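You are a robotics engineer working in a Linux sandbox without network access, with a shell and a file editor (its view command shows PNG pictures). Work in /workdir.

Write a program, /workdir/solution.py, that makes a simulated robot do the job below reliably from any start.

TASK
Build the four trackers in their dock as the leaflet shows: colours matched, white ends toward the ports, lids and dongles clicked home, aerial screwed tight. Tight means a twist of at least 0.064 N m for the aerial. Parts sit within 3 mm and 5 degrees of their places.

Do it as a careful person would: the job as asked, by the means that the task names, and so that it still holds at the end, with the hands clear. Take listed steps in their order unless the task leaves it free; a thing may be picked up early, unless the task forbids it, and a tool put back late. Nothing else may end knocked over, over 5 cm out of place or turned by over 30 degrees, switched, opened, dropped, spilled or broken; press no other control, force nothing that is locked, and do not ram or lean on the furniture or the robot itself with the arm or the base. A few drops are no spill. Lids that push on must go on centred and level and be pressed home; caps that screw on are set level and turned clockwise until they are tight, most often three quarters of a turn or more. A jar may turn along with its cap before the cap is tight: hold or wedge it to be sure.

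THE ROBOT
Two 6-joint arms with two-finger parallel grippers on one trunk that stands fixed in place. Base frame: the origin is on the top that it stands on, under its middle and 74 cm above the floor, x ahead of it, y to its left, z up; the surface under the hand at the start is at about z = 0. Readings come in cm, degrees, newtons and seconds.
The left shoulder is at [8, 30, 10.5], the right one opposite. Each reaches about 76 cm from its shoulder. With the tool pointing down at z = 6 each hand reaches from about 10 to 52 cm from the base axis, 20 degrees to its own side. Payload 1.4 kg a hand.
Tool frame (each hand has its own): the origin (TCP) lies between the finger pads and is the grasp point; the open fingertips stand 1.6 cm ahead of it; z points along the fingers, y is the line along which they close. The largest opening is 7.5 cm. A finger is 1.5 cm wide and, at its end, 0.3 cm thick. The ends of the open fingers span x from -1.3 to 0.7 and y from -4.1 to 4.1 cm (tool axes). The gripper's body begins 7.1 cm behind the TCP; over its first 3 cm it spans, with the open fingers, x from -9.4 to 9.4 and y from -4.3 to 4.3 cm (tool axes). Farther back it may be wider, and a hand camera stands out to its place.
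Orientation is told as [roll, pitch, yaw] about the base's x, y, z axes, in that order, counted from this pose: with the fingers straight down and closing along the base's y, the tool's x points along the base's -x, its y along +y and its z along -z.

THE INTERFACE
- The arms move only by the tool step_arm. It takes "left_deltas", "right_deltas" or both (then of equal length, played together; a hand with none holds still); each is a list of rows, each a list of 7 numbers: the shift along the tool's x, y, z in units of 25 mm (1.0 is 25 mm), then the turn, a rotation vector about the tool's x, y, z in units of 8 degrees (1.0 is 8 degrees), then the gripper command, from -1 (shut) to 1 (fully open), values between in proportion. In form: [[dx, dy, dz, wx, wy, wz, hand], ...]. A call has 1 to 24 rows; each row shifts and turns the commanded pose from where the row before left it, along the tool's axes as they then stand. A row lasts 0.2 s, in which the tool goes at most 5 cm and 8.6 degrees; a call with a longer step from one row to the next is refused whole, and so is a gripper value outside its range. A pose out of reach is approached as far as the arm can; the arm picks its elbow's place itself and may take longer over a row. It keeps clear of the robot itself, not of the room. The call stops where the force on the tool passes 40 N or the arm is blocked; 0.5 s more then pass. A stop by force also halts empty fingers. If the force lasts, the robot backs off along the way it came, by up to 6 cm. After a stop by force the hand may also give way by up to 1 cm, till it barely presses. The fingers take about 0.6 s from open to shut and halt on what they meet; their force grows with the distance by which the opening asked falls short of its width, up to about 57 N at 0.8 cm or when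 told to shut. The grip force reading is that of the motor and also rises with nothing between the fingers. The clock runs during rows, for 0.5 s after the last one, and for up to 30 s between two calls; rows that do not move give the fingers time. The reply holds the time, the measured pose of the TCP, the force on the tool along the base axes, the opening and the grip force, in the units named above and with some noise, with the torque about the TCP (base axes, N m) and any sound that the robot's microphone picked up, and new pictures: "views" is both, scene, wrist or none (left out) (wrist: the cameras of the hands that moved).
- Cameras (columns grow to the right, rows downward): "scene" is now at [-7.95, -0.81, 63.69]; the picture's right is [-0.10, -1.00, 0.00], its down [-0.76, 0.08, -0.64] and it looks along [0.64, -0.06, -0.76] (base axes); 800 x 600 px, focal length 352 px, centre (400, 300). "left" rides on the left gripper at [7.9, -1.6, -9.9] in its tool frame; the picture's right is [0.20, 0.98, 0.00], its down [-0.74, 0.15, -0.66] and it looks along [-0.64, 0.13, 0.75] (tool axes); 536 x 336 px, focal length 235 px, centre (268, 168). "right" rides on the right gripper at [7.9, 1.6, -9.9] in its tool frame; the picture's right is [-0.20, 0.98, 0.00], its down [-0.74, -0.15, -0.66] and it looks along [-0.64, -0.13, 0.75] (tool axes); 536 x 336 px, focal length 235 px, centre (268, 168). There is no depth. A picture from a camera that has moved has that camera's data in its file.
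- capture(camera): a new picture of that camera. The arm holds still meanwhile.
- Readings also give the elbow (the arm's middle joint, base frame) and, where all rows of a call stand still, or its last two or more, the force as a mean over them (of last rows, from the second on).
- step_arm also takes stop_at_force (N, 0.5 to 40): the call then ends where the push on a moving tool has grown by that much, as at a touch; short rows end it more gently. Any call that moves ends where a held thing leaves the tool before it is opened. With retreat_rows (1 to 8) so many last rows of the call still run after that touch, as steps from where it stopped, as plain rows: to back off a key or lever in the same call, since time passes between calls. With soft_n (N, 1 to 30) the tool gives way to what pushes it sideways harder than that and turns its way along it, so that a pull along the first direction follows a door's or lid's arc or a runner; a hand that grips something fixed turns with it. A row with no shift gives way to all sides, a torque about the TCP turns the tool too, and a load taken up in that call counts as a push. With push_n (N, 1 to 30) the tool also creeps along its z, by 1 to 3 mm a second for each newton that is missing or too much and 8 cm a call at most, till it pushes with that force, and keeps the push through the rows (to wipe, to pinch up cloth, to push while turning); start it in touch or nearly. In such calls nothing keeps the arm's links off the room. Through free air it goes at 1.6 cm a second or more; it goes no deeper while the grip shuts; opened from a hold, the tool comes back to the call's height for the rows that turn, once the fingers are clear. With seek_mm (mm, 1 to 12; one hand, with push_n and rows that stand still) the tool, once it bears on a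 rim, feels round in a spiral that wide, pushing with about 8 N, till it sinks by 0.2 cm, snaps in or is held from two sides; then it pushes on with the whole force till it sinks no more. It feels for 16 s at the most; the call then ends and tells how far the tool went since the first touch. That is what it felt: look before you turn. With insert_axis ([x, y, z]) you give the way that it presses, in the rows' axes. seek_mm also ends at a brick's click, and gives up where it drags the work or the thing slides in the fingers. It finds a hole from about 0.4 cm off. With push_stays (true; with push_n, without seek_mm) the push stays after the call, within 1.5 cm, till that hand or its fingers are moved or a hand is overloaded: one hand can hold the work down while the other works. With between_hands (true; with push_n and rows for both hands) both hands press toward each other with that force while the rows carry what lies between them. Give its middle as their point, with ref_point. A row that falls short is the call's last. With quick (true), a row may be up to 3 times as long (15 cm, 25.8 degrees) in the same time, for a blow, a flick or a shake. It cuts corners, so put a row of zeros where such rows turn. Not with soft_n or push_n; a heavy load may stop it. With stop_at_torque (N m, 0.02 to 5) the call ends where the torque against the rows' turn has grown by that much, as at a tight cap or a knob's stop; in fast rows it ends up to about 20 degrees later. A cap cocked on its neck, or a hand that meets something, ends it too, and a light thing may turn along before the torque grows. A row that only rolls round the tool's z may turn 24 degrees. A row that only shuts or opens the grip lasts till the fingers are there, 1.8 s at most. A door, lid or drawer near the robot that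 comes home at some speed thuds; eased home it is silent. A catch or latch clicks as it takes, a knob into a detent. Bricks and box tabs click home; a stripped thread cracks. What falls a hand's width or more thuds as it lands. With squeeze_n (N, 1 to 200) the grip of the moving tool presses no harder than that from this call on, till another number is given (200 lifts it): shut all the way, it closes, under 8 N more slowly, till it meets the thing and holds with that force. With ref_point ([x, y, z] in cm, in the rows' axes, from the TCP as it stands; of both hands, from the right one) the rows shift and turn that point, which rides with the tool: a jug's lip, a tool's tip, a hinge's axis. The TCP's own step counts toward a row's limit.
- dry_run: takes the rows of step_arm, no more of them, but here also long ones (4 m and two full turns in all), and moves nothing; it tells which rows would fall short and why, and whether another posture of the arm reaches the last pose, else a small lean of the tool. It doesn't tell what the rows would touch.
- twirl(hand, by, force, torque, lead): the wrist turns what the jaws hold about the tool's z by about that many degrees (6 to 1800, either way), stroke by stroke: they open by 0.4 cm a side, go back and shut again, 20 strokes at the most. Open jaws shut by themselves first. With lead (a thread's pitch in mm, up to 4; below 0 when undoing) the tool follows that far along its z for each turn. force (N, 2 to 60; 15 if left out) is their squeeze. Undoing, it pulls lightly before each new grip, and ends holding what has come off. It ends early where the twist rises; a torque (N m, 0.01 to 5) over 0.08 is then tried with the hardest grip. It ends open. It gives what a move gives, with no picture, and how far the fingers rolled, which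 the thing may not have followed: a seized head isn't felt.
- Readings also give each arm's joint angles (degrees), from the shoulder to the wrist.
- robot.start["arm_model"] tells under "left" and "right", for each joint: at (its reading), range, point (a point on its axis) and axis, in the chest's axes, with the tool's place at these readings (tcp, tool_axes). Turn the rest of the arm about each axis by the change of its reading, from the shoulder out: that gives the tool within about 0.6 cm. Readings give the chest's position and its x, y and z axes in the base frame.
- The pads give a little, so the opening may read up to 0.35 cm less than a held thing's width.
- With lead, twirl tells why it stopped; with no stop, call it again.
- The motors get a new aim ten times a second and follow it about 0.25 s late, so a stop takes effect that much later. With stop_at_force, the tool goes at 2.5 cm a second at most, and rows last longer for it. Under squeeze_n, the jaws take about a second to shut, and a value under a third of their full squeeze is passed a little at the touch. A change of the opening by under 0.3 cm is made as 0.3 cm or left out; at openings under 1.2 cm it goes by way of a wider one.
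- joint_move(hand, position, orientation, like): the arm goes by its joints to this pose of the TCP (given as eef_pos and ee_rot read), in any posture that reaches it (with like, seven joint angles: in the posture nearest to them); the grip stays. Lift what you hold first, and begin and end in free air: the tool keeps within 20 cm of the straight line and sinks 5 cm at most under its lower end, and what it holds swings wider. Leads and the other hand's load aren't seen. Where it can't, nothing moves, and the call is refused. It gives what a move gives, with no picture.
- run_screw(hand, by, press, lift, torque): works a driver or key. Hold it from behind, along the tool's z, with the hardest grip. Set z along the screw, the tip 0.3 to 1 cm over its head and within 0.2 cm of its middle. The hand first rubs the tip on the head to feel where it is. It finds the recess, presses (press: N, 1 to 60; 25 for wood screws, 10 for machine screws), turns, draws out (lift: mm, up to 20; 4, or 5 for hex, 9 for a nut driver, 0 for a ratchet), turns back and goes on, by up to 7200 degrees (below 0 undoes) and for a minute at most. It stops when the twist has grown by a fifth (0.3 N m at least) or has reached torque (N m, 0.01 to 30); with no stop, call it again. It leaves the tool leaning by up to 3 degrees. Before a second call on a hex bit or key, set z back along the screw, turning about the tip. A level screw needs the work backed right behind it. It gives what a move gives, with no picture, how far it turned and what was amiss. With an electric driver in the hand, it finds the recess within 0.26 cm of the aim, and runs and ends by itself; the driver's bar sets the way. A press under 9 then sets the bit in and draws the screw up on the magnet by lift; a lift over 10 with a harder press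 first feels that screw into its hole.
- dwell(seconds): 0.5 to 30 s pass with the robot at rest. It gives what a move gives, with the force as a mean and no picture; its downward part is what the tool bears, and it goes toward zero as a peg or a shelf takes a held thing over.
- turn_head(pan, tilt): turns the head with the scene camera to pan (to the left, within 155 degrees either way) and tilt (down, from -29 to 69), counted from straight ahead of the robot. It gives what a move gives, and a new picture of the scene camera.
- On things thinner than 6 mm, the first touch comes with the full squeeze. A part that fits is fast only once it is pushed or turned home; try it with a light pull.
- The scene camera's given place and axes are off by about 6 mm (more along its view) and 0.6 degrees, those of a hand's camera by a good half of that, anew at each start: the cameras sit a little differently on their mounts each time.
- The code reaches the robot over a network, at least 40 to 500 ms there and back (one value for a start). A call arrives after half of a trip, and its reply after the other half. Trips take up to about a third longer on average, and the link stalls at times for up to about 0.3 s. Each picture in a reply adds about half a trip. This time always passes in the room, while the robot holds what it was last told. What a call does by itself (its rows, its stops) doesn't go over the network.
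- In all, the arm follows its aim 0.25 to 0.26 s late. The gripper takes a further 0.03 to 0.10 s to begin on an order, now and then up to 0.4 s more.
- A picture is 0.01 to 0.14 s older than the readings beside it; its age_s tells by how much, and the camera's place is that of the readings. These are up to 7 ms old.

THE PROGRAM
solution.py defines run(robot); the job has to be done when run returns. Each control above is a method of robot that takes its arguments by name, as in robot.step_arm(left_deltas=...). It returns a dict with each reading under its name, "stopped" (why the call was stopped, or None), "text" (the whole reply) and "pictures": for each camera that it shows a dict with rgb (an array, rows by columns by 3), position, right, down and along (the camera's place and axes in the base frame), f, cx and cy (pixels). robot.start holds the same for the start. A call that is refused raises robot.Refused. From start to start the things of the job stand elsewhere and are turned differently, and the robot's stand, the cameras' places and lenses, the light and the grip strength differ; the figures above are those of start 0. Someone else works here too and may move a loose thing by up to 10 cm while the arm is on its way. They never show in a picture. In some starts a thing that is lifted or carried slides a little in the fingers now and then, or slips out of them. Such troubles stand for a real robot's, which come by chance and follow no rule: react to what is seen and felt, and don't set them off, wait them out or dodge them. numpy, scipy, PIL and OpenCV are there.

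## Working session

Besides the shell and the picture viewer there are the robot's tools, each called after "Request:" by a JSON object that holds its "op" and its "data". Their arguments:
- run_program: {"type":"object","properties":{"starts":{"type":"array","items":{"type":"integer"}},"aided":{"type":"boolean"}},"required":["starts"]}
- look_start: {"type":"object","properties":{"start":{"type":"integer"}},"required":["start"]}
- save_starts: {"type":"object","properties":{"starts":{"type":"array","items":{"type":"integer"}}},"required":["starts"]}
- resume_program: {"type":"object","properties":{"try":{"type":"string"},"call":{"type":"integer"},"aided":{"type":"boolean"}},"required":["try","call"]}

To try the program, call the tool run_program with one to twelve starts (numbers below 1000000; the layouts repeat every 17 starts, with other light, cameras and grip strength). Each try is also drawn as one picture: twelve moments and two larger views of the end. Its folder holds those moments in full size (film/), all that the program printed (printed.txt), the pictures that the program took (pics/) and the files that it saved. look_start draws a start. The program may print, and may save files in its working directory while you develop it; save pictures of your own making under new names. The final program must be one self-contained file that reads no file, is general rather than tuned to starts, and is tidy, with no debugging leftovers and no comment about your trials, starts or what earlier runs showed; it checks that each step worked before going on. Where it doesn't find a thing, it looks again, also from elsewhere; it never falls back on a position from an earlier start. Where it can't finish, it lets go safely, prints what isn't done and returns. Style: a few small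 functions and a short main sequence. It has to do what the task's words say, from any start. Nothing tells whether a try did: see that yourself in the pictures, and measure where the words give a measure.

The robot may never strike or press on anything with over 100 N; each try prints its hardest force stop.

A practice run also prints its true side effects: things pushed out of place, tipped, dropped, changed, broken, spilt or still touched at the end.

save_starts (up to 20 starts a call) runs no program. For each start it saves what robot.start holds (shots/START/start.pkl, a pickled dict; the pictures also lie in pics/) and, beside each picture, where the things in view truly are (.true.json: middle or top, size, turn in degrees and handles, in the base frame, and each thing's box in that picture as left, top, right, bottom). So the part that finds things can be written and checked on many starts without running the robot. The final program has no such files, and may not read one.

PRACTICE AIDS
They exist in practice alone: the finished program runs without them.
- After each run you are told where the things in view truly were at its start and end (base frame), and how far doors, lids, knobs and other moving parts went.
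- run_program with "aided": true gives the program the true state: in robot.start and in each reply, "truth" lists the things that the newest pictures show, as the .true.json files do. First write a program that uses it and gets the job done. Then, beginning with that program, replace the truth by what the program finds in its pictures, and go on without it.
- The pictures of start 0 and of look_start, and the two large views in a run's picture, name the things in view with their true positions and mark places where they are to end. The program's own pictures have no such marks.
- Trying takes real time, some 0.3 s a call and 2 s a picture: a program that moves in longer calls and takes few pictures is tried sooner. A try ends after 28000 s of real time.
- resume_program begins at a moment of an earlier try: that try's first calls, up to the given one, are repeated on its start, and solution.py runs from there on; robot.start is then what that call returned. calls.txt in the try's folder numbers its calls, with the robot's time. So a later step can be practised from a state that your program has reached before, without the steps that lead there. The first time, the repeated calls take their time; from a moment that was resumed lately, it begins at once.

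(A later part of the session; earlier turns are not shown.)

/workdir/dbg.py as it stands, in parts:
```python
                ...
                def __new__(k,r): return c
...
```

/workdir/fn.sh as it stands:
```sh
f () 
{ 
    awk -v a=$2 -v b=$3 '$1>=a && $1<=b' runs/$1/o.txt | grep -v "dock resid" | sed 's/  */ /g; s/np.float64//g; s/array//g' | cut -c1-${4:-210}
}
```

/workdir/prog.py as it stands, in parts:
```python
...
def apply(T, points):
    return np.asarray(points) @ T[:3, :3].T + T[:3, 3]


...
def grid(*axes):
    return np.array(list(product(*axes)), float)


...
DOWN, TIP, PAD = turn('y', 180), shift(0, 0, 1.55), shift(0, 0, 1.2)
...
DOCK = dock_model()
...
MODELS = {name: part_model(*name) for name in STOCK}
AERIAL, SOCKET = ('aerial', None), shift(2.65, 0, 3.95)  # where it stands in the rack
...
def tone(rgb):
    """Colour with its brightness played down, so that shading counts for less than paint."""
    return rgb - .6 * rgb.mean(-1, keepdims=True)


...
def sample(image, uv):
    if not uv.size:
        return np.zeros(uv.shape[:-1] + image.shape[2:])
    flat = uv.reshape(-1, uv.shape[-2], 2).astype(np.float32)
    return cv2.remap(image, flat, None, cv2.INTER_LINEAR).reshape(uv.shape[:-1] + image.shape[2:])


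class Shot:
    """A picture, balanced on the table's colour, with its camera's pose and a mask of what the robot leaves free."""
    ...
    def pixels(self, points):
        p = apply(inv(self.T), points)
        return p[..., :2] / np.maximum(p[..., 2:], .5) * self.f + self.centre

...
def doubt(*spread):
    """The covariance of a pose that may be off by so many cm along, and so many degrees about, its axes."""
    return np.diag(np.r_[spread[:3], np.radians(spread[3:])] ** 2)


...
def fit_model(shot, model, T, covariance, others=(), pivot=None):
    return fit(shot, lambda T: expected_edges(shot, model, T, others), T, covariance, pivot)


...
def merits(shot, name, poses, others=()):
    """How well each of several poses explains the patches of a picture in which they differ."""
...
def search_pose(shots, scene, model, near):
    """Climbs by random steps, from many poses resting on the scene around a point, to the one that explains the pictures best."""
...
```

View /workdir/v/a.png

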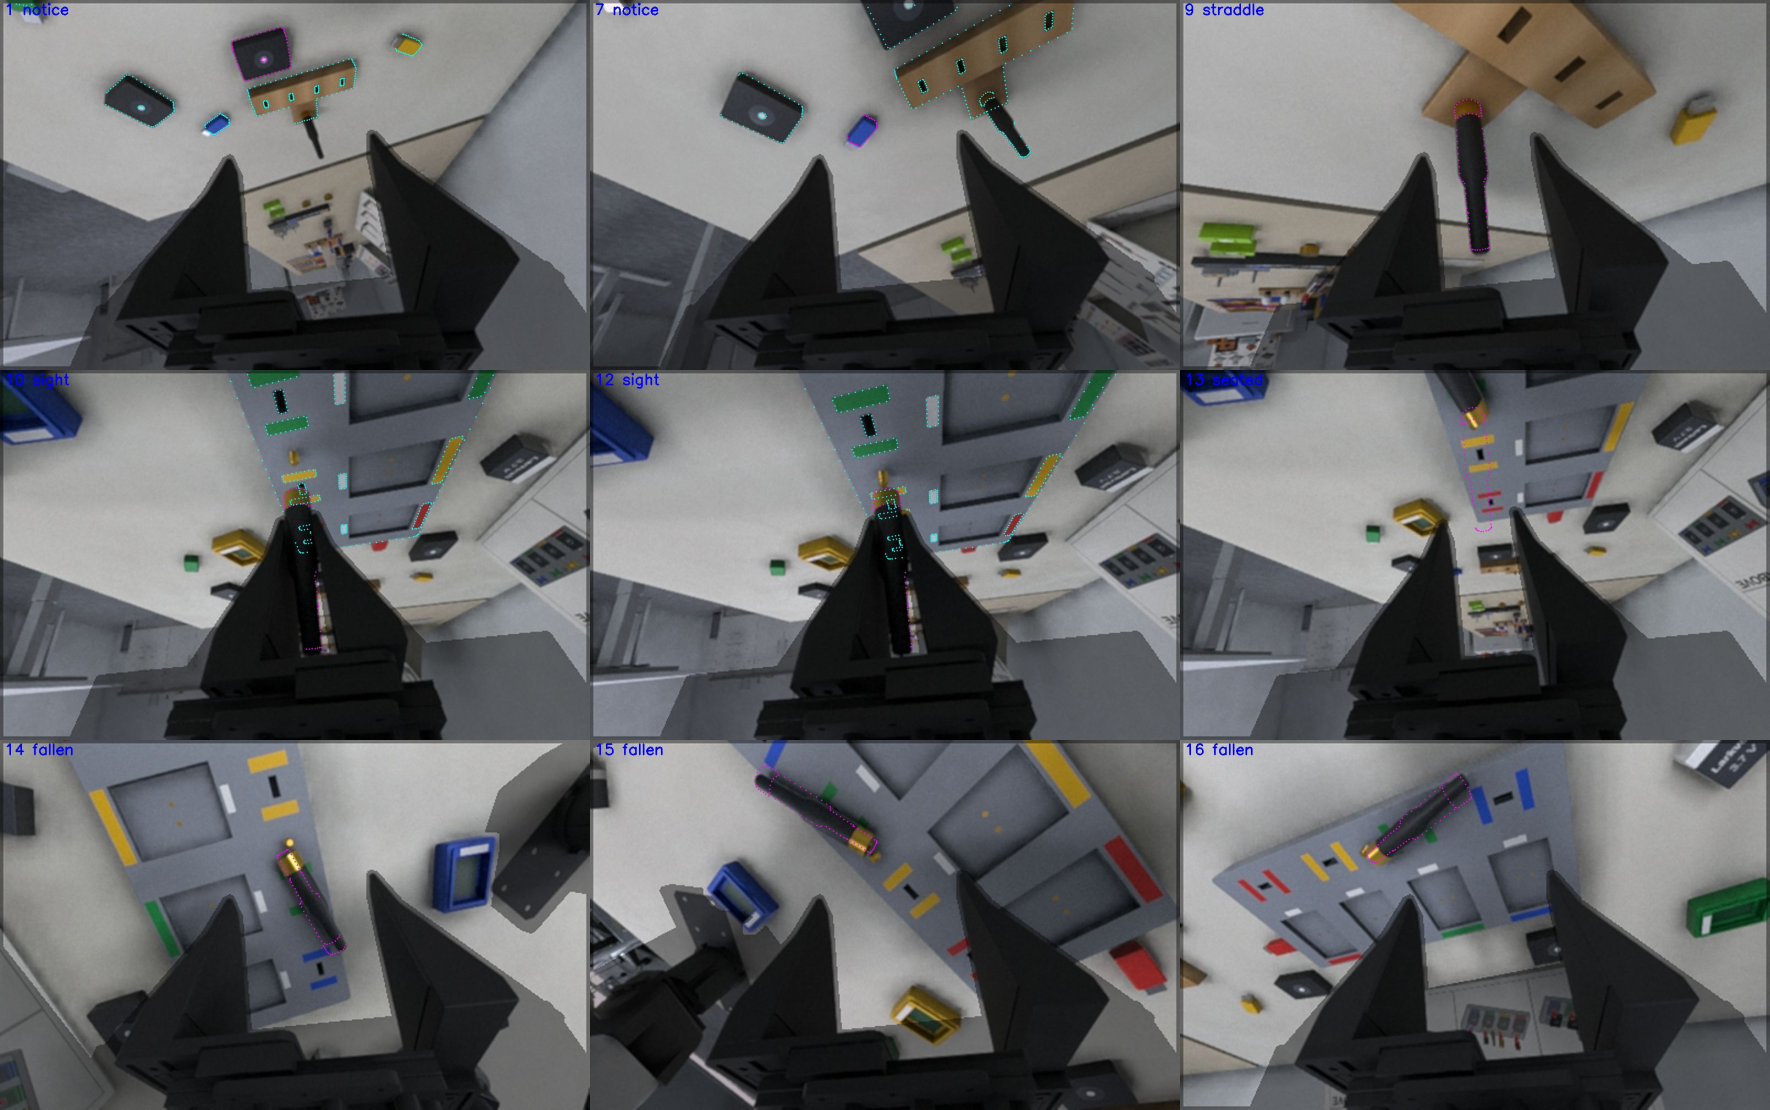

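```bash
cd /workdir && cat src/3_vision.py
```

```text
# ---------------------------------------------------------------- Fitting a model to a picture

def tone(rgb):
    """Colour with its brightness played down, so that shading counts for less than paint."""
    return rgb - .6 * rgb.mean(-1, keepdims=True)


def tint(rgb):
    """Colour as saturation plus a little log brightness; the table's is zero."""
    light = rgb.mean(-1, keepdims=True)
    return (rgb - light) / (light + .12) + .25 * np.log(light + .05)


def sample(image, uv):
    if not uv.size:
        return np.zeros(uv.shape[:-1] + image.shape[2:])
    flat = uv.reshape(-1, uv.shape[-2], 2).astype(np.float32)
    return cv2.remap(image, flat, None, cv2.INTER_LINEAR).reshape(uv.shape[:-1] + image.shape[2:])


class Shot:
    """A picture, balanced on the table's colour, with its camera's pose and a mask of what the robot leaves free."""

    toned = staticmethod(tone)

    def __init__(self, picture, camera, hidden=()):
        self.camera, self.T = camera, camera()
        self.f, self.centre = picture['f'], np.array([picture['cx'], picture['cy']]) - .5
        rgb = picture['rgb'].astype(np.float32)
        self.free = np.zeros(rgb.shape[:2], np.float32)
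        self.free[3:-3, 3:-3] = 1
        self.free = self.without(hidden)
        few = rgb[::4, ::4][self.free[::4, ::4] > 0]
        pale = few[few.min(1) >= min(.74, np.median(few.min(1) / (few.max(1) + 1))) * few.max(1)]
        self.rgb = rgb / np.median(pale[pale.sum(1) >= np.percentile(pale.sum(1), 55)], 0)
        self.tone = self.toned(self.rgb)

    def keyed(self, hue):
        """The same picture, toned so that the outline of one hue stands out over shadows."""
        chroma = lambda rgb: (rgb - rgb.mean(-1, keepdims=True)) / (rgb.mean(-1, keepdims=True) + .05)
        key, shot = chroma(np.array(hue)), copy(self)
        shot.toned = lambda rgb: .4 * tone(rgb) + np.clip(chroma(rgb) @ key / (key @ key) - .1, 0, .5)[..., None] * unit(key)
        shot.tone = np.float32(shot.toned(self.rgb))
        return shot

    def pixels(self, points):
        p = apply(inv(self.T), points)
        return p[..., :2] / np.maximum(p[..., 2:], .5) * self.f + self.centre

    def rays(self, uv):
        return unit(np.c_[(uv - self.centre) / self.f, np.ones(len(uv))]) @ self.T[:3, :3].T

    def shows(self, points):
        """The share of these points that is in view."""
        return np.mean(sample(self.free, self.pixels(points)[None])[0] * (apply(inv(self.T), points)[:, 2] > 1))

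    def without(self, bodies):
        """The free mask, less the hulls of these sets of points."""
        free = self.free.copy()
        for points in bodies:
            points = points[apply(inv(self.T), points)[:, 2] > .5]
            if len(points):
                hull = cv2.convexHull(self.pixels(points).round().astype(np.int32))
                cv2.fillConvexPoly(free, hull, 0)
                cv2.polylines(free, [hull], True, 0, 5)
        return free


def render(scene, eye, rays):
    depth, colour = np.full(len(rays), 1e5), np.ones((len(rays), 3))
    for model, T in scene:
        d, c = model.cast(T, eye, rays)
        colour[d < depth], depth = c[d < depth], np.minimum(d, depth)
    return depth, colour


def expected_edges(shot, model, T, others):
    """The model's points that should show as edges, their normals in the picture, and the steps in tone there."""
    eye, points = shot.T[:3, 3], apply(T, model.points)
    uv = shot.pixels(points)
    keep = sample(shot.free, uv[None])[0] > .99
    uv, points = uv[keep], points[keep]
    across = unit(shot.pixels(points + .01 * model.tangents[keep] @ T[:3, :3].T) - uv)[:, ::-1] * [1, -1]
    offsets = np.array([-1.4, -.05, .05, 1.4])[:, None, None]
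    depth, colour = render([(model, T), *others], eye, shot.rays((uv + offsets * across).reshape(-1, 2)))
    depth, colour = depth.reshape(4, len(uv)), shot.toned(colour).reshape(4, len(uv), 3)
    step = colour[2] - colour[1]
    size = norm(step, axis=1)
    good = ((abs(depth[1:3].min(0) - norm(points - eye, axis=1)) < .08) & (size > .19)
            & (norm(colour[3] - colour[0] - step, axis=1) < .3 * size))
    return points[good], across[good], step[good]


def profiles(image, uv, across, offsets):
    """An image along lines across edges, averaged a little along the edges."""
    line = uv[:, None] + offsets[:, None] * across[:, None]
    return sum(sample(image, line + k * across[:, None, ::-1] * [1, -1]) for k in (-1, 0, 1)) / 3


def find_edges(shot, uv, across, step, reach):
    """Looks across each expected edge for its step; gives where that lies, and whether it was found."""
    s = np.arange(-reach - 1.25, reach + 1.26, .25)
    profile, line = profiles(shot.tone, uv, across, s), uv[:, None] + s[:, None] * across[:, None]
    change, s, size = profile[:, 8:] - profile[:, :-8], s[4:-4], norm(step, axis=1)
    rise = (change * unit(step)[:, None]).sum(2)
    merit = np.minimum(rise, size[:, None]) + .1 * rise - .5 * np.sqrt(np.maximum((change ** 2).sum(2) - rise ** 2, 0))
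    peak = (rise[:, 1:-1] >= rise[:, 2:]) & (rise[:, 1:-1] > rise[:, :-2]) & (sample(shot.free, line)[:, 5:-5] > .99)
    k, i = np.arange(len(uv)), np.where(peak, merit[:, 1:-1] * (1 - .4 * (s[1:-1] / reach) ** 2), -1).argmax(1) + 1
    window = np.clip(i[:, None] + np.arange(-4, 5), 0, len(s) - 1)
    weight = np.maximum(rise[k[:, None], window] - .6 * rise[k, i][:, None], 1e-9)
    offset = (weight * s[window]).sum(1) / weight.sum(1)
    return uv + offset[:, None] * across, peak[k, i - 1] & (merit[k, i] > .02 + .12 * size)


def doubt(*spread):
    """The covariance of a pose that may be off by so many cm along, and so many degrees about, its axes."""
    return np.diag(np.r_[spread[:3], np.radians(spread[3:])] ** 2)


def sweep(shot, edges, pivot, covariance):
    """Tries many random moves about a pivot, ever finer; gives the pivot's pose that meets the edges best."""
    points, across, step = (a[::1 + len(a) // 150] for a in edges)
    points, root, best = apply(inv(pivot), points), np.linalg.cholesky(covariance), np.zeros(6)
    for scale, gap, count in ((1.2, 3.5, 2000), (.35, 2.2, 700), (.12, 1.5, 300)):
        draws = np.vstack([best, best + scale * rng.normal(size=(count, 6))])
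        moves = draws @ root.T
        moved = points @ Rotation.from_rotvec(moves[:, 3:]).as_matrix().transpose(0, 2, 1) + moves[:, None, :3]
        uv = shot.pixels(apply(pivot, moved))
        change = sample(shot.tone, uv + gap * across) - sample(shot.tone, uv - gap * across)
        merit = np.maximum(1 - norm(change - .85 * step, axis=2) / norm(step, axis=1), 0) * sample(shot.free, uv)
        best = draws[(merit.mean(1) - .002 * (draws ** 2).sum(1)).argmax()]
    return pivot @ pose(root @ best)


def fit(shot, edges_at, T, covariance, pivot=None):
    """Fits a pose near T to the edges in a picture. The covariance is that of the pivot, a frame fixed to it.

    Gives the pose, the share of edges that agree, and the information about the pivot's pose.
    """
    prior = shift(*T[:3, 3]) if pivot is None else pivot
    pivot, offset, firmness = prior, inv(prior) @ T, inv(covariance)
    for reach in (0, 3.5, 2, 1.5):
        edges = edges_at(pivot @ offset)
        if len(edges[0]) < 6:
            return T, 0., np.zeros((6, 6))
        if not reach:
            pivot = sweep(shot, edges, pivot, covariance)
            continue
        points, across = apply(inv(pivot), edges[0]), edges[1]
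        target, found = find_edges(shot, shot.pixels(edges[0]), across, edges[2], reach)
        for scale in np.geomspace(reach / 2, max(.4, reach / 6), 5):
            to_camera = inv(shot.T) @ pivot
            p = apply(to_camera, points)
            miss = ((shot.pixels(apply(pivot, points)) - target) * across).sum(1)
            pull = np.c_[across, -(across * p[:, :2]).sum(1) / p[:, 2]] * shot.f / p[:, 2:] @ to_camera[:3, :3]
            J = np.c_[pull, np.cross(points, pull)]
            weight = found / (1 + (miss / scale) ** 2) ** 2 / (2 * scale) ** 2
            information = J.T * weight @ J
            gradient = J.T @ (weight * miss) + firmness @ vector(inv(prior) @ pivot)
            pivot = pivot @ pose(-np.linalg.solve(information + firmness, gradient))
    return pivot @ offset, np.sum(found & (abs(miss) < .8)) / max(len(miss), 14), information


def fit_model(shot, model, T, covariance, others=(), pivot=None):
    return fit(shot, lambda T: expected_edges(shot, model, T, others), T, covariance, pivot)


def resemblance(seen, colour, strictness=1):
    """From 1 down to 0. Pale colours are told by their tinge, since a shadow changes their brightness."""
    light = np.array([seen.mean(), colour.mean()]) + .1
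    tinge = (np.array([seen, colour]) + .1) / light[:, None] - 1
    off = strictness * norm(tinge[0] - tinge[1]) / (.03 + .04 / light[1] + .4 * norm(tinge[1]))
    return 1 / (1 + off ** 2 + (np.log(light[0] / light[1]) / .6) ** 2)


def likeness(shot, model, T):
    """How well the colours of a model's upper faces agree with the picture; small marks count for more than their area."""
    above, eye = T[:3, 3] + [0, 0, 1000], shot.T[:3, 3]
    rays = unit(grid(*[np.linspace(-1, 1, 41) * norm(model.half)] * 2, [-1000]))
    depth, colour = model.cast(T, above, rays)
    patches = np.float32(colour.sum(1) * (depth < 1e5)).reshape(41, 41)
    inner = (cv2.morphologyEx(patches, cv2.MORPH_GRADIENT, np.ones((3, 3))).ravel() == 0) & (depth < 1e5)
    inner &= (colour != PLUG[1]).any(1)
    points, colour = above + rays[inner] * depth[inner, None], colour[inner]
    uv = shot.pixels(points)[None]
    free = sample(shot.free, uv)[0] > .99
    shown = free & (abs(model.cast(T, eye, unit(points - eye))[0] - norm(points - eye, axis=1)) < .05)
    seen, patches = sample(shot.rgb, uv)[0], [shown & (colour == c).all(1) for c in np.unique(colour[shown], axis=0)]
    marks = [resemblance(np.median(seen[patch], 0), colour[patch][0]) for patch in patches]
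    return np.average(marks, weights=np.sqrt(np.sum(patches, 1))) * min(1, .3 + free.mean()) if marks else 0.


def plug_shows(shot, model, T, others):
    """Above 0 if a dongle's plug, dull or glinting, has a sharp outline; below 0 if there is a soft shadow at most."""
    points, across, _ = expected_edges(shot, Model(model.half, Prism(*PLUG)), T, [(model, T), *others])
    plug = apply(inv(T), points)[:, 2] < -1.45
    light = np.log(profiles(shot.rgb, shot.pixels(points[plug]), across[plug], np.arange(-5, 5.1, .5)).mean(2) + .07)
    sharpness = abs(light[:, 8:-4] - light[:, 4:-8] - (light[:, 12:] - light[:, :-12]) / 3).max(1)
    return (np.minimum(sharpness / .12, 1) - .5).sum() / max(plug.sum(), 6)


def merits(shot, name, poses, others=()):
    """How well each of several poses explains the patches of a picture in which they differ."""
    model, lying = MODELS[name], name[0] == 'dongle' and abs(poses[0][2, 2]) < .7
    corners = np.vstack([shot.pixels(apply(T, CORNERS * model.half)) for T in poses])
    uv = grid(*np.linspace(corners.min(0) - 5, corners.max(0) + 5, 60).T)
    uv, area = uv[sample(shot.free, uv[None])[0] > .99], np.prod(uv[61] - uv[0])
    seen, merit = sample(shot.rgb, uv[None])[0], np.array([16 * plug_shows(shot, model, T, others) if lying else 0. for T in poses])
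    colours = np.stack([render([(model, T), *others], shot.T[:3, 3], shot.rays(uv))[1] for T in poses], 1)
    bare = (colours == 1).all((1, 2)) & (seen.min(1) > .75 * seen.max(1))
    table = np.median(seen[bare], 0) if bare.any() else 1
    for patch in np.unique(colours, axis=0):
        here = seen[(colours == patch).all((1, 2))]
        typical = np.median(here, 0) / table
        marks = np.log([resemblance(typical, colour, 2.2) for colour in patch])
        marks -= 8 * np.minimum(norm(tint(typical) - tint(patch), axis=1), .6) ** 2
        merit += marks * len(here) / (len(here) + 40 / area)
    return merit


def recognise(shot, name, T, covariance, others=(), margin=.3):
    """Fits a thing near T, and turns it round if that explains the picture better by a margin."""
    model = MODELS[name]
    T, agreed, _ = fit_model(shot, model, T, covariance, others)
    poses = [T @ twin for twin in twins(name[0])]
    merit = merits(shot, name, poses, others) if agreed and len(poses) > 1 else [0]
    if max(merit) > merit[0] + margin:
        T, agreed, _ = fit_model(shot, model, poses[np.argmax(merit)], doubt(.15, .15, .12, .7, .7, 3), others)
    return Thing(name, T, np.sqrt(agreed) * likeness(shot, model, T))


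def right_way_up(shot, model, T):
    """Only a part's top bears print: above 0 if the face in view agrees with that, below 0 if not, 0 if neither shows."""
    facing = unit(shot.T[:3, 3] - T[:3, 3]) @ T[:3, 2]
    points = apply(T, grid(np.linspace(-.9, .9, 19), np.linspace(-1.1, .5, 17), [np.sign(facing) * model.half[2]]))
    contrast = np.log(sample(shot.rgb, shot.pixels(points)[None])[0].mean(1) + .1).std()
    return facing * (min(contrast, .24) - .12) * (abs(facing) > .35 and shot.shows(points) > .95)


def camera_mount(picture, name):
    """The hand camera's pose on the tool, from the outline of the open fingers."""
    shot = Shot(picture, shift)
    lines = [(1, 2, .1, .9, 8), (2, 3, .1, .55, 8), (4, 0, .3, .7, 3), (5, 4, .4, .94, 12), (0, 1, .5, .5, 1)]
    points, tangents = np.array([((FINGER[a] + t * (FINGER[b] - FINGER[a]) + [0, 3.75, 0]) * [1, s, 1],
                                  (FINGER[b] - FINGER[a]) * [s, 1, s])
                                 for s in (-1, 1) for a, b, *span in lines for t in np.linspace(*span)]).transpose(1, 0, 2)

    def edges_at(T):
        across = unit(shot.pixels(apply(T, points + .01 * tangents)) - shot.pixels(apply(T, points)))[:, ::-1] * [1, -1]
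        return apply(T, points), across, np.full((len(points), 3), .25)
    T, quality, _ = fit(shot, edges_at, inv(MOUNT[name]), doubt(.2, .2, .45, .18, .18, .18), np.eye(4))
    return inv(T), quality


# ---------------------------------------------------------------- Finding things anywhere in a picture

CELL = .2
PLAN = np.stack(np.meshgrid(np.arange(-26, 82, CELL), np.arange(-86, 86, CELL), [0.], indexing='ij'), -1)[:, :, 0]
PALETTE = {**HUES, 'wood': WOOD, 'dark': (.3, .3, .33), 'table': (1, 1, 1), 'shade': (.72, .72, .72), 'tan': (1, .88, .7)}
BARE = list(PALETTE).index('table')  # this colour and those after it are the table's


class PlanView:
    """A picture laid flat on a level plane, with each cell named after the nearest colour of the palette.

    Nothing counts behind the `hidden` bodies; around the `dull` ones, only the parts' hues do.
    """

    def __init__(self, shot, height, hidden=(), dull=(), region=True):
        self.shot, self.points = shot, PLAN + [0, 0, height]
        uv, ahead = shot.pixels(self.points), (self.points - shot.T[:3, 3]) @ shot.T[:3, 2] > 1
        self.free = (sample(shot.without(hidden), uv) > .99) & ahead & region
        self.tint, self.label = np.zeros(PLAN.shape, np.float32), np.full(PLAN.shape[:2], -1)
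        self.tint[self.free] = seen = tint(sample(shot.rgb, uv)[self.free])
        shades = tint(np.array(list(PALETTE.values())))
        self.label[self.free] = ((shades ** 2).sum(1) - 2 * seen @ shades.T).argmin(1)
        self.free &= (sample(shot.without(dull), uv) > .99) | (self.label < len(HUES))
        self.label[~self.free] = -1

    def blobs(self, colour, least, most):
        """The cells of each patch of a colour whose area lies between these bounds."""
        mask = cv2.morphologyEx(np.uint8(self.label == list(PALETTE).index(colour)), cv2.MORPH_OPEN, np.ones((2, 2)))
        _, index, stats, _ = cv2.connectedComponentsWithStats(cv2.morphologyEx(mask, cv2.MORPH_CLOSE, np.ones((3, 3))))
        return [np.argwhere(index[i:i + h, j:j + w] == n) + [i, j]
                for n, (j, i, w, h, area) in enumerate(stats) if n and least < area * CELL ** 2 < most]

    def draw(self, model, T, border=1):
        """How a model would show: the first cell of its window, which cells it covers, and their tints."""
        eye, corners = self.shot.T[:3, 3], apply(T, CORNERS * model.half)
        flat = eye + (corners - eye) * ((self.points[0, 0, 2] - eye[2]) / np.minimum(corners[:, 2:] - eye[2], -3))
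        cells = np.clip((flat - PLAN[0, 0])[:, :2] / CELL, border, np.array(PLAN.shape[:2]) - border - 2).astype(int)
        first, last = cells.min(0) - border, cells.max(0) + border + 2
        points = self.points[first[0]:last[0], first[1]:last[1]]
        depth, colour = model.cast(T, eye, unit(points.reshape(-1, 3) - eye))
        covered = (depth < 1e5).reshape(points.shape[:2])
        return first, covered, tint(colour * .9).reshape(points.shape) * covered[..., None]

    def window(self, first, size):
        return slice(first[0], first[0] + size[0]), slice(first[1], first[1] + size[1])

    def background(self, window):
        bare = self.tint[window][self.label[window] >= BARE]
        return np.median(bare, 0) if len(bare) else np.zeros(3)

    def match(self, model, T, cells):
        """Slides a model over a patch: gives how much of the picture it explains at best, and its pose there."""
        first, covered, tints = self.draw(model, T)
        play = np.maximum((np.ptp(cells, axis=0) - covered.shape) // 2, 0) + 9
        start = np.maximum(first - play, 0)
        window = self.window(start, covered.shape + 2 * play)
        picture = np.dstack([self.tint[window] - self.background(window), np.ones_like(self.free[window])])
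        template = np.dstack([2 * tints, -(tints ** 2).sum(2)])
        gain = cv2.matchTemplate(np.float32(picture * self.free[window][..., None]), np.float32(template), cv2.TM_CCORR)
        best = np.unravel_index(gain.argmax(), gain.shape)
        return gain.max(), shift(*(start + best - first) * CELL) @ T

    def erase(self, model, T):
        first, covered, _ = self.draw(model, T, 3)
        window, near = self.window(first, covered.shape), cv2.dilate(np.uint8(covered), np.ones((5, 5))) > 0
        self.free[window][near], self.label[window][near] = False, -1


def explain(view, cells, names, tumbled):
    """The thing, out of these, that explains a patch best."""
    eye, middle = view.shot.T[:3, 3], view.points[tuple(cells.T)].mean(0)
    found = []
    for name in names:
        for unusual, rest in enumerate(resting_poses(name)[:None if tumbled else 1 + (name[0] == 'dongle')]):
            place = eye + (middle - eye) * (rest[2, 3] - eye[2]) / (middle[2] - eye[2])
            yaws = range(0, {'rack': 360, 'aerial': 1 if rest[2, 2] > .9 else 360}.get(name[0], 180), 18)
            tries = [view.match(MODELS[name], shift(*place[:2]) @ turn('z', yaw) @ rest, cells) for yaw in yaws]
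            found.append((*max(tries, key=lambda t: t[0]), name, unusual))
    best = max(gain for gain, *_ in found)
    things = [(recognise(view.shot, name, T, doubt(.25, .25, .12, .7, .7, 5)), unusual)
              for gain, T, name, unusual in found if gain > .85 * best]
    return max(things, key=lambda pair: pair[0].quality - .15 * bool(pair[1]), default=[None])[0]


def find_things(view, known=(), tumbled=False):
    """The loose things on the table, other than the known ones."""
    for thing in known:
        view.erase(thing.model, thing.T)
    searches = [('wood', 12, 110, [('rack', None)])]
    searches += [(colour, 7, 60, [('shell', colour), ('dongle', colour)]) for colour in HUES]
    searches += [('dark', 4, 110, [('lid', None), ('battery', None), ('aerial', None)])] * 2
    searches += [(colour, 1.5, 14, [('dongle', colour)]) for colour in HUES]
    things, tried = [], set()
    for colour, least, most, names in searches:
        for cells in view.blobs(colour, least, most):
            if (key := (*cells[0], len(cells))) not in tried and view.free[tuple(cells.T)].mean() > .6:
                tried.add(key)
                thing = explain(view, cells, names, tumbled)
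                if thing and thing.quality > .45:
                    things.append(thing)
                    view.erase(thing.model, thing.T)
    return things


def find_dock(shot):
    """Takes each coloured patch for one of the dock's marks, at every heading. Gives a pose and its merit."""
    view = PlanView(shot, DOCK_TOP)
    marks = {colour: [(x, -5.9), (x - 1.425, PORT_Y), (x + 1.425, PORT_Y)] for colour, x in BAYS.items()}
    probes = [(p, HUES[colour]) for colour in BAYS for p in marks[colour] + [(BAYS[colour] + s, -5.9) for s in (-1.4, 1.4)]]
    probes += [(p, GREY) for p in product((-13.6, -7, 0, 7, 13.6), (-5.7, 2))]
    points, wanted = np.array([p for p, _ in probes]), tint(np.array([c for _, c in probes]))
    turns = np.array([turn('z', yaw)[:2, :2].T for yaw in np.arange(0, 360, 1.5)])
    best = np.eye(4), 0.
    for colour in BAYS:
        for cells, mark in product(view.blobs(colour, .6, 8), marks[colour]):
            middle = PLAN[tuple(cells.T)].mean(0)[:2]
            seen = sample(view.tint, (((points - mark) @ turns + middle - PLAN[0, 0, :2]) / CELL)[..., ::-1])
            merit = np.exp(-(norm(seen - wanted, axis=2) / .4) ** 2).mean(1)
            if merit.max() > best[1]:
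                best = shift(*middle, DOCK_TOP) @ turn('z', 1.5 * merit.argmax()) @ shift(*-np.array(mark)), merit.max()
    return best


def find_leaflet(shot):
    """Searches for the leaflet's pattern of ink. Gives the pose of its foot (y points away) and its merit."""
    light = cv2.GaussianBlur(np.log(shot.rgb.mean(2) + .1), (0, 0), 2.5)
    points = apply(BOARD, np.pad(np.vstack([INK, PAPER]), ((0, 0), (0, 1))))
    pattern = unit(np.r_[np.full(len(INK), -1 / len(INK)), np.full(len(PAPER), 1 / len(PAPER))])
    tries = grid(np.arange(14, 68, 1.5), np.arange(-48, 48, 1.5), np.arange(-156, -23, 4))
    for step in (.5, .15, 0):
        merit = np.zeros(len(tries))
        for yaw in np.unique(tries[:, 2]):
            these = tries[:, 2] == yaw
            uv = shot.pixels(apply(turn('z', yaw), points) + (tries[these] * [1, 1, 0])[:, None])
            seen, free = sample(light, uv), sample(shot.free, uv)
            seen = (seen - (seen * free).sum(1, keepdims=True) / (free.sum(1, keepdims=True) + 1e-6)) * free
            merit[these] = seen @ pattern / np.hypot(norm(seen, axis=1), .4)
        best = tries[merit.argmax()]
        tries = best + grid(*[range(-5, 6)] * 3) * [step, step, 2.5 * step]
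    return shift(*best[:2]) @ turn('z', best[2]), merit.max()


# ---------------------------------------------------------------- Finding a fallen part, however it lies

FACES = np.array([np.eye(4), DOWN, *(turn(axis, angle) for axis in 'yx' for angle in (90, -90))])


def skin(model):
    """Points spread over a model's faces, the same with its hollows filled in, their outward areas and their tints."""
    step, patches = np.sqrt(model.half @ np.roll(model.half, 1)) / 5, []
    filled = Model(model.half, *(prism for prism in model.prisms if prism.kind == 'solid'))
    for R in FACES:
        half = abs(R[:2, :3]) @ model.half
        counts = np.ceil(2 * half / step)
        rays = unit(grid(*[(2 * np.arange(n) + 1 - n) / n * h for n, h in zip(counts, half)], [-1000]))
        (depth, colour), (outer, _) = (body.cast(R, [0, 0, 1000], rays) for body in (model, filled))
        points = [apply(inv(R), [0, 0, 1000] + rays * d[:, None]) for d in (depth, outer)]
        areas = np.tile(R[2, :3] * np.prod(2 * half / counts), (len(rays), 1))
        patches.append(np.array([*points, areas, tint(.9 * colour)])[:, depth < 1e5])
    return np.hstack(patches)


class Evidence:
    """Tells how much of what a known scene leaves unexplained in a picture a part would explain."""

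    def __init__(self, shot, scene, tints):
        self.shot, seen = shot, tint(shot.rgb[::2, ::2])
        depth, colour = render(scene, shot.T[:3, 3], shot.rays(2 * grid(*map(range, seen.shape[:2]))[:, ::-1]))
        misfit = lambda tints: np.minimum(norm(seen - tints, axis=2), .4) ** 2
        unexplained = misfit(tint(.9 * colour).reshape(seen.shape))
        too_wide = cv2.morphologyEx(np.uint8(unexplained > .1), cv2.MORPH_OPEN, np.ones((55, 55)))  # the floor, for one
        tints, self.which = np.unique(tints, axis=0, return_inverse=True)
        self.gains = np.float32(np.hstack([(unexplained - misfit(t)) * shot.free[::2, ::2] * (1 - too_wide) for t in tints]))
        self.depth = np.float32(depth.reshape(seen.shape[:2]))

    def gain(self, points, areas):
        sights, uv = points - self.shot.T[:3, 3], self.shot.pixels(points) / 2
        distance, inside = norm(sights, axis=2), abs(2 * uv[..., 0] / self.depth.shape[1] - 1) < 1
        area = np.maximum(-(areas * sights).sum(2), 0) / distance * inside * (distance < sample(self.depth, uv) + .5)
        return (sample(self.gains, uv + np.outer(self.which, [self.depth.shape[1], 0])) * area).sum(1)


def search_pose(shots, scene, model, near):
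    """Climbs by random steps, from many poses resting on the scene around a point, to the one that explains the pictures best."""
    points, outer, areas, tints = skin(model)
    views, rays = [Evidence(shot, scene, tints) for shot in shots], unit(grid(*[np.arange(-22, 22, .25)] * 2, [-1000]))
    relief = np.maximum(1000 + rays[:, 2] * render(scene, near + [0, 0, 1000], rays)[0], 0)
    relief = cv2.erode(np.float32(relief).reshape(176, 176).T, np.ones((3, 3)))

    def merit(rotations, places):
        """A pose is lifted out of the scene; floating and leaning count against it, the more with nothing to lean on."""
        turned, hull, facing = (vectors @ rotations.transpose(0, 2, 1) for vectors in (points, outer, areas))
        ground = sample(relief, 4 * (1.3 * turned + (places - near + 22)[:, None])[..., :2]).max(1) < .1
        rest = (sample(relief, 4 * (turned + (places - near + 22)[:, None])[..., :2]) - turned[..., 2]).max(1)
        places[:, 2] = np.maximum(places[:, 2], rest)
        gain = sum(view.gain(hull + places[:, None], facing) for view in views)
        lean = np.minimum(np.arccos(abs(rotations[:, 2]).max(1).clip(0, 1)) / .1, 1)
        return gain * (1 - (.01 + .15 * ground) * lean - .04 * np.minimum(places[:, 2] - rest, 2))

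    def yawed(faces):
        return Rotation.from_rotvec(np.outer(rng.uniform(0, 2 * np.pi, len(faces)), [0, 0, 1])).as_matrix() @ FACES[faces, :3, :3]

    places, chains = near + grid(*[np.arange(-15, 15.1, .5)] * 2, [0]), np.arange(120)
    places = places[np.argsort(-merit(yawed(rng.integers(0, 6, len(places))), places))[rng.integers(0, 40, len(chains))]]
    rotations = yawed(chains % 6)
    for scale in np.geomspace(1, .04, 50):
        steps = scale * rng.normal(size=(len(chains), 12, 6)) * [.8, .8, .8, .3, .3, .5] * (np.arange(12) > 0)[:, None]
        steps[..., 3:5] *= (chains >= 36)[:, None, None]  # the first chains stay level
        turns = Rotation.from_rotvec(steps[..., 3:].reshape(-1, 3)).as_matrix().reshape(-1, 12, 3, 3)
        rotations, places = (turns @ rotations[:, None]).reshape(-1, 3, 3), (places[:, None] + steps[..., :3]).reshape(-1, 3)
        gains = merit(rotations, places).reshape(-1, 12)
        kept = np.argsort(-gains.max(1))[:int(20 + 200 * scale)]
        best = 12 * kept + gains[kept].argmax(1)
        rotations, places, chains = rotations[best], places[best], chains[kept]
    return frame(places[0], *rotations[0].T[1:]), gains.max() / len(shots) / np.prod(model.half) ** (2 / 3)


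def fallen(shots, scene, name, near):
    """The part of this name that lies somewhere around a point on the table, if the pictures show it."""
    model = MODELS[name]
    T, merit = search_pose(shots, scene, model, near)
    poses = [T @ twin for twin in twins(name[0])]
    T = poses[sum(merits(shot, name, poses, scene) for shot in shots).argmax()]
    if name[0] in PRINTED and sum(right_way_up(shot, model, T) for shot in shots) < 0:
        T = T @ DOWN
    if name == AERIAL and T[2, 2] < .7:
        T = frame(T[:3, 3], unit(np.cross([0, 0, 1], T[:3, 2])), T[:3, 2])
    thing, standing = Thing(name, T, .7), name[0] in SLIM and T[2, 2] > .98
    level = thing.levelled()
    lying = T @ inv(level)
    thing.perched = not standing and (lying[2, 2] < .99 or T[2, 3] > level[2, 3] + .4)
    if not thing.perched:
        thing.T = shift(*T[:2, 3], lying[2, 3] * standing) @ turn('z', yaw_of(lying)) @ level
    agreed = max(fit_model(shot, model, thing.T, doubt(.3, .3, .2, 2, 2, 3), scene)[1] for shot in shots)
    return thing if merit > .1 and agreed > .5 else None
```

```bash
cd /workdir && for d in runs/0[456]*_start*; do [ -f $d/o.txt ] && awk -v d=$(basename $d) '/=== install/{a=($0~/aerial/)} a&&/plan /{for(i=1;i<=NF;i++) if($i=="tilt") t=$(i+1)} a&&/feel_in/{s=$0; sub(/.*feel_in/,"",s); sub(/deg.*/,"",s); o=o" t"t s} a&&/INSPECT/{o=o" "$6} END{if(o) print d,o}' $d/o.txt; done | tail -60
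```

```text
040_start207  t-38 False mm [-1.4, 0.9, 7.6]  t-38 False mm [-0.5, 0.1, 7.4]  t-38 False mm [-1.2, 1.5, 7.5]  t-38 False mm [-0.4, 0.8, 7.5]  t-38 False mm [-1.4, 0.2, 7.2]  t-38 False mm [-1.6, 1.7, 7.0]  t0 True mm [-0.4, -0.7, 3.2]  ok
040_start209  t-8 False mm [1.1, -0.8, 8.2]  t-8 True mm [0.6, 0.3, 2.7]  ok
040_start215  t0 True mm [-0.9, -0.9, 2.3]  ok
040_start219  t0 True mm [0.8, 0.4, 3.8]  ok
044_start224  t-8 True mm [-1.0, 0.8, 5.4]  ok
044_start226  t-8 True mm [0.9, 0.1, 2.4]  ok
044_start234  t0 False mm [1.3, -1.3, 7.2]  t0 True mm [-0.2, -0.1, 4.0]  ok
044_start236  t0 True mm [1.3, 1.3, 1.6]  ok
045_start221  t0 True mm [0.7, -1.0, 2.8]  ok
045_start222  t0 True mm [-0.6, -0.2, 2.4]  ok
046_start223  t0 True mm [0.3, 0.5, 3.0]  ok
046_start224  t-38 False mm [0.8, -0.5, 9.5]  t-38 True mm [-1.0, -0.6, 3.9]  ok
046_start225  t0 True mm [0.1, -0.1, 4.1]  ok
046_start234  t0 True mm [0.6, 0.3, 2.4]  ok
052_start221  t0 True mm [-1.2, -1.2, 1.5]  ok
052_start222  t0 True mm [-0.7, -0.6, 2.0]  ok
052_start226  t-8 False mm [-0.6, -1.4, 6.6]  t-8 True mm [-0.7, -0.5, 3.9]  ok
052_start227  t0 False mm [2.1, -0.5, 6.8]  t0 True mm [0.0, 0.2, 3.8]  ok
052_start228  t-24 True mm [-0.8, -0.7, 3.5]  ok
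052_start229  t0 False mm [-0.3, -1.9, 7.3]  t0 True mm [0.1, -0.1, 3.4]  ok
055_start230  t0 True mm [0.7, 0.2, 3.3]  ok
055_start231  t0 True mm [1.5, 0.4, 1.4]  ok
055_start232  t-8 True mm [-0.3, -0.6, 2.4]  ok
055_start233  t0 True mm [-0.2, 0.5, 2.9]  ok
055_start234  t0 True mm [0.9, 0.6, 2.4]  ok
055_start235  t0 True mm [0.7, 0.6, 2.4]  ok
055_start236  t-8 True mm [-0.5, 1.0, 4.2]  ok
055_start237  t0 True mm [0.4, -0.4, 3.0]  ok
057_start238  t0 True mm [-1.0, -0.7, 2.2]  ok
057_start239  t0 False mm [-1.0, 1.4, 7.5]  t0 True mm [-0.4, -0.1, 4.0]  ok
057_start240  t0 True mm [-0.1, -0.7, 3.1]  ok
057_start241  t0 True mm [0.5, 0.1, 4.0]  ok
057_start242  t8 True mm [-1.6, 2.3, 3.7]  ASTRAY t0 True mm [-0.5, -0.1, 2.4]  ok
057_start245  t-24 False mm [-0.5, -1.7, 7.6]  t-24 True mm [-1.8, -0.2, 4.5]  ok
059_start243  t8 True mm [-0.6, 0.3, 2.1]  ok
059_start244  t0 True mm [0.9, 1.4, 2.3]  ok
059_start246  t0 True mm [1.2, -0.5, 2.5]  ok
059_start247  t0 True mm [0.4, 0.1, 3.2]  ok
059_start248  t8 True mm [-1.8, -0.6, 0.6]  ok
059_start249  t0 True mm [-0.7, 0.4, 2.6]  ok
060_start248  t0 True mm [-1.3, -0.7, 1.3]  ok
060_start250  t-8 True mm [1.1, -0.1, 2.6]  ok
060_start251  t0 True mm [0.9, 0.0, 3.2]  ok
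060_start252  t0 True mm [0.7, 0.7, 2.0]  ok
060_start253  t0 True mm [0.3, 0.2, 2.7]  ok
060_start254  t0 True mm [0.7, -0.1, 3.0]  ok
064_start256  t0 True mm [-1.2, -0.7, 1.7]  ok
064_start258  t-38 False mm [-2.3, 0.3, 3.7]  t-38 False mm [-0.6, -0.2, 11.2]  t-38 False mm [-0.1, 0.4, 10.4]  t-38 False mm [1.9, -0.6, 8.7]  t-38 True mm [0.2, -1.2, 3.1]  ok
064_start262  t-24 True mm [-0.3, -1.5, 6.2]  ASTRAY
064_start267  t-8 True mm [1.2, -0.2, 3.2]  ok
064_start270  t0 True mm [0.6, 1.4, 2.3]  ok
064_start271  t0 True mm [1.6, -0.9, 1.3]  ok
```

```bash
cd /workdir && grep -n "aerial" runs/057_start242/o.txt | head -12 | cut -c1-200; . ./fn.sh; n=$(grep "install ('aerial" runs/057_start242/o.txt | head -1 | awk '{print $1}'); f 057_start242 $n $((n+24)) 170 | grep -v "survey\|explore"; echo; n=$(grep "install ('aerial" runs/064_start258/o.txt | head -1 | awk '{print $1}'); f 064_start258 $n $((n+38)) 190| grep -v "survey\|explore"
```

```text
25:  29   108 === install ('aerial', None) 0.0 real 69s
26:  29   108   plan 1.3s right ('aerial', None) [ 39.6 -64.9   4.8] q0.81 yaw 180 tilt 8 8 cost 1.0   [0.  4.4] 
40:  41   146  INSPECT ('aerial', None) ASTRAY agreed 0.17 mm [-0.6, 0.1, 0.2] deg [0.1, 0.8, 0.0] no truth im6
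47:  49   172 FALLEN 6.6s ('aerial', None) merit 0.41 perched [ 34.54 -14.79   6.83] up [ 0.19 -0.24  0.95] from [-1.  1.] no truth im7 im8 im9
52:  56   199 === install ('aerial', None) 0.0 real 123s
53:  56   199   plan 0.3s left ('aerial', None) [ 34.5 -14.8   6.8] q0.70 yaw 180 tilt -8 -8 cost 1.7 ASIDE  [27.  6.] up [ 0.2 -0.2  1. ]->[0. 0. 1.]
60:  68   235   plan 0.4s right ('aerial', None) [27.   6.   4.2] q1.00 yaw 180 tilt 0 0 cost 0.8   [0.  4.4] 
74:  82   269  INSPECT ('aerial', None) ok agreed 0.90 mm [-1.0, 0.2, 1.2] deg [-0.0, -0.4, -0.1] TRUE off [-0.9, 0.2, 4.5] yaw 173 tilt 0 im17
 29 108 === install ('aerial', None) 0.0 real 69s
 29 108 plan 1.3s right ('aerial', None) [ 39.6 -64.9 4.8] q0.81 yaw 180 tilt 8 8 cost 1.0 [0. 4.4] 
 30 119 notice im1 gone [] new []
 31 122 straddle q0.84 mm [-0.6, -0.6, 0.2] deg [0.1, -0.0, -0.0] im2
 32 124 land True 0 open 5.9 mm [-0.0, 0.5, 0.9] deg [-0.3, 0.1, -0.1]
 32 124 straddle moved mm [-0.6, -0.6, 0.2] deg [0.1, -0.0, -0.0] no truth landed mm [-0.0, 0.5, 0.9] deg [-0.3, 0.1, -0.1]
 34 127 took w 1.47 of 1.52 42.0
 35 133 sight 0.83 mm [-0.9, 0.0, 0.5] deg [0.2, -0.0, 0.0] im3 
 36 135 sight 0.73 mm [-0.3, 0.2, 0.1] deg [0.0, -0.4, -0.0] im4 
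 37 138 sight 0.75 mm [-0.1, 0.1, 0.0] deg [0.0, -0.1, -0.0] im5 
 38 142 feel_in True mm [-1.6, 2.3, 3.7] deg [0.8, 0.3, 0.1]
 41 146 INSPECT ('aerial', None) ASTRAY agreed 0.17 mm [-0.6, 0.1, 0.2] deg [0.1, 0.8, 0.0] no truth im6
 41 146 !! install it does not sit right
 41 146 PRINT Trying again: it does not sit right.
 41 146 recover
 49 172 FALLEN 6.6s ('aerial', None) merit 0.41 perched [ 34.54 -14.79 6.83] up [ 0.19 -0.24 0.95] from [-1. 1.] no truth im7 im8 im9

 29 119 === install ('aerial', None) 0.0 real 72s
 29 119 plan 4.4s right ('aerial', None) [ 66.8 -35.6 4.9] q0.83 yaw 0 tilt -38 -38 cost 15.4 [0. 4.4] 
 30 134 notice im1 gone [] new []
 31 137 straddle q0.67 mm [3.1, -4.0, 6.1] deg [0.0, -0.1, 0.1] im2
 35 143 land True 3 open 5.9 mm [0.5, 0.3, 0.4] deg [-0.3, 0.6, -0.3] z/cmd 5.7/-2.8/1N -8.1/-7.3/-1N -2.4/-0.9/0N -0.7/0.9/-0N
 35 143 straddle moved mm [3.1, -4.0, 6.1] deg [0.0, -0.1, 0.1] no truth landed mm [0.5, 0.3, 0.4] deg [-0.3, 0.6, -0.3]
 37 147 took w 1.47 of 1.52 44.8
 38 152 sight 0.79 mm [0.9, -0.0, 0.4] deg [-0.1, 3.7, -0.0] im3 
 39 155 sight 0.79 mm [0.1, -0.0, 0.0] deg [-0.0, 0.2, -0.0] im4 
 40 158 sight 0.76 mm [-0.0, -0.0, 0.0] deg [0.1, -0.1, -0.0] im5 
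 41 163 feel_in False mm [-2.3, 0.3, 3.7] deg [-0.3, 0.7, 0.3]
 42 164 gauge 0.49 mm [4.4, -0.4, 3.7] deg [0.5, 14.2, 0.0] im6 held [-2.06 -0.04 -0.18] tilt -55
 44 168 sight 0.73 mm [-4.4, 0.3, -4.3] deg [-0.3, -5.7, 0.0] im7 
 45 170 sight 0.77 mm [-0.1, 0.0, -0.0] deg [0.0, -0.2, -0.0] im8 
 46 173 sight 0.75 mm [-0.0, -0.0, -0.0] deg [0.0, -0.0, -0.0] im9 
 47 177 > step_arm None ["right hand out of reach, approached as far as the arm can: row 10 (row 10: the arm would meet the robot's body; short by 0.6 cm and 1.0 degrees)"] {'right': [-0.6, 
 47 177 anchor: tool off command mm [-33.4, 3.7, -8.3] deg [-0.4, -5.5, 1.0] lean 49.8
 48 178 feel_in False mm [-0.6, -0.2, 11.2] deg [-0.1, -0.3, 0.0]
 49 179 gauge 0.54 mm [-1.6, 0.2, -1.9] deg [-0.4, -5.3, 0.0] im10 held [-1.2 0.01 -0.3 ] tilt -44
 51 182 sight 0.78 mm [2.6, -0.1, 1.4] deg [0.2, 2.2, 0.0] im11 
 52 185 sight 0.80 mm [-0.0, -0.0, -0.0] deg [0.0, 0.0, -0.0] im12 
 53 188 sight 0.78 mm [-0.0, -0.0, -0.0] deg [-0.0, -0.0, -0.0] im13 
 54 193 > step_arm None ["right hand out of reach, approached as far as the arm can: row 17 (row 17: the arm would meet the robot's body; short by 0.4 cm and 0.0 degrees)"] {'right': [-0.4, 
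 54 193 anchor: tool off command mm [-30.9, 3.4, -9.2] deg [-0.6, -5.2, 0.7] lean 46.6
 55 194 feel_in False mm [-0.1, 0.4, 10.4] deg [0.3, -0.3, 0.2]
 56 195 gauge 0.64 mm [-0.1, 0.1, -1.4] deg [-0.1, -6.8, -0.0] im14 held [-1.37 0. -0.13] tilt -40
 58 198 sight 0.73 mm [-0.0, 0.0, 0.2] deg [-0.0, -0.2, -0.0] im15 
 59 201 sight 0.79 mm [1.3, -0.1, 0.6] deg [0.0, 1.9, -0.0] im16 
 60 204 sight 0.75 mm [-0.0, -0.0, 0.0] deg [0.0, -0.0, -0.0] im17 
 61 209 feel_in False mm [1.9, -0.6, 8.7] deg [-0.0, -0.6, 0.4]
 62 210 gauge 0.72 mm [0.7, -0.1, -0.3] deg [-0.1, -0.7, -0.0] im18 held [-1.55 -0.01 -0.04] tilt -41
 64 214 sight 0.75 mm [-0.0, 0.0, 0.0] deg [0.1, -0.2, -0.0] im19 
 65 217 sight 0.71 mm [-0.0, 0.0, -0.0] deg [-0.0, -0.0, -0.0] im20 
 66 219 sight 0.78 mm [-0.1, 0.0, 0.0] deg [-0.0, -0.2, -0.0] im21 
 67 224 feel_in True mm [0.2, -1.2, 3.1] deg [-0.2, 0.2, 0.6]
```

```bash
cd /workdir && export OMP_NUM_THREADS=1 && grep -l "fallen" t*.py z*.py | head; cat > t52.py <<'EOF'
import sys,pickle,time
from prog import *
np.set_printoptions(precision=2,suppress=True,linewidth=200)
def load(run,i):
    tag,d,k=pickle.load(open(f'/workdir/runs/{run}/sh/{i:03d}.pkl','rb'))
    s=Shot.__new__(Shot); s.__dict__.update(d); s.rgb=np.float32(s.rgb); s.free=np.float32(s.free); s.tone=tone(s.rgb); return s,k
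def M(n): return DOCK if n=='dock' else MODELS[n]
if __name__=='__main__':
    L=[load('064_start262',i) for i in (14,15,16)]; shots=[s for s,k in L]; k=L[0][1]
    scene=[(M(n),X) for n,X in k['scene']]; m=MODELS[AERIAL]
    for rep in range(3):
        T,merit=search_pose(shots,scene,m,k['near']); print(T[:3,3],T[:3,2],round(merit,3))
        poses=[T,T@DOWN]
        print('  merits',[merits(s,AERIAL,poses,scene) for s in shots],'agreed',[[round(fit_model(s,m,P,doubt(.3,.3,.2,2,2,3),scene)[1],2) for s in shots] for P in poses])
    for P in poses:
        for s in shots:
            print([np.median(sample(s.rgb,s.pixels(apply(P,grid([-.2,0,.2],[-.2,0,.2],[z])))[None])[0],0) for z in (-3.75,0,3.5)])
EOF
python3 t52.py
```

```text
t10.py
t9.py
[ 24.15 -10.72   3.38] [-0.89  0.46 -0.02] 0.476
  merits [array([-12.68, -34.4 ]), array([-11.39, -37.78]), array([ -7.41, -32.22])] agreed [[np.float64(0.76), np.float64(0.68), np.float64(0.72)], [np.float64(0.19), np.float64(0.22), np.float64(0.17)]]
[ 24.15 -10.75   3.39] [-0.89  0.46 -0.  ] 0.482
  merits [array([-11.99, -34.77]), array([-11.18, -37.72]), array([ -7.72, -32.63])] agreed [[np.float64(0.78), np.float64(0.6), np.float64(0.79)], [np.float64(0.19), np.float64(0.23), np.float64(0.17)]]
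[ 24.11 -10.74   3.39] [-0.88  0.47  0.  ] 0.483
  merits [array([-12.  , -34.58]), array([-10.89, -37.51]), array([ -7.47, -32.76])] agreed [[np.float64(0.71), np.float64(0.6), np.float64(0.76)], [np.float64(0.17), np.float64(0.26), np.float64(0.07)]]
[array([0.59, 0.48, 0.16], dtype=float32), array([0.14, 0.15, 0.17], dtype=float32), array([0.15, 0.16, 0.18], dtype=float32)]
[array([0.67, 0.55, 0.2 ], dtype=float32), array([0.17, 0.18, 0.19], dtype=float32), array([0.16, 0.17, 0.21], dtype=float32)]
[array([0.71, 0.59, 0.28], dtype=float32), array([0.27, 0.29, 0.32], dtype=float32), array([0.19, 0.2 , 0.23], dtype=float32)]
[array([0.15, 0.16, 0.19], dtype=float32), array([0.14, 0.15, 0.17], dtype=float32), array([0.57, 0.46, 0.14], dtype=float32)]
[array([0.17, 0.19, 0.21], dtype=float32), array([0.17, 0.18, 0.19], dtype=float32), array([0.67, 0.55, 0.2 ], dtype=float32)]
[array([0.19, 0.2 , 0.23], dtype=float32), array([0.27, 0.29, 0.32], dtype=float32), array([0.3 , 0.29, 0.29], dtype=float32)]
```

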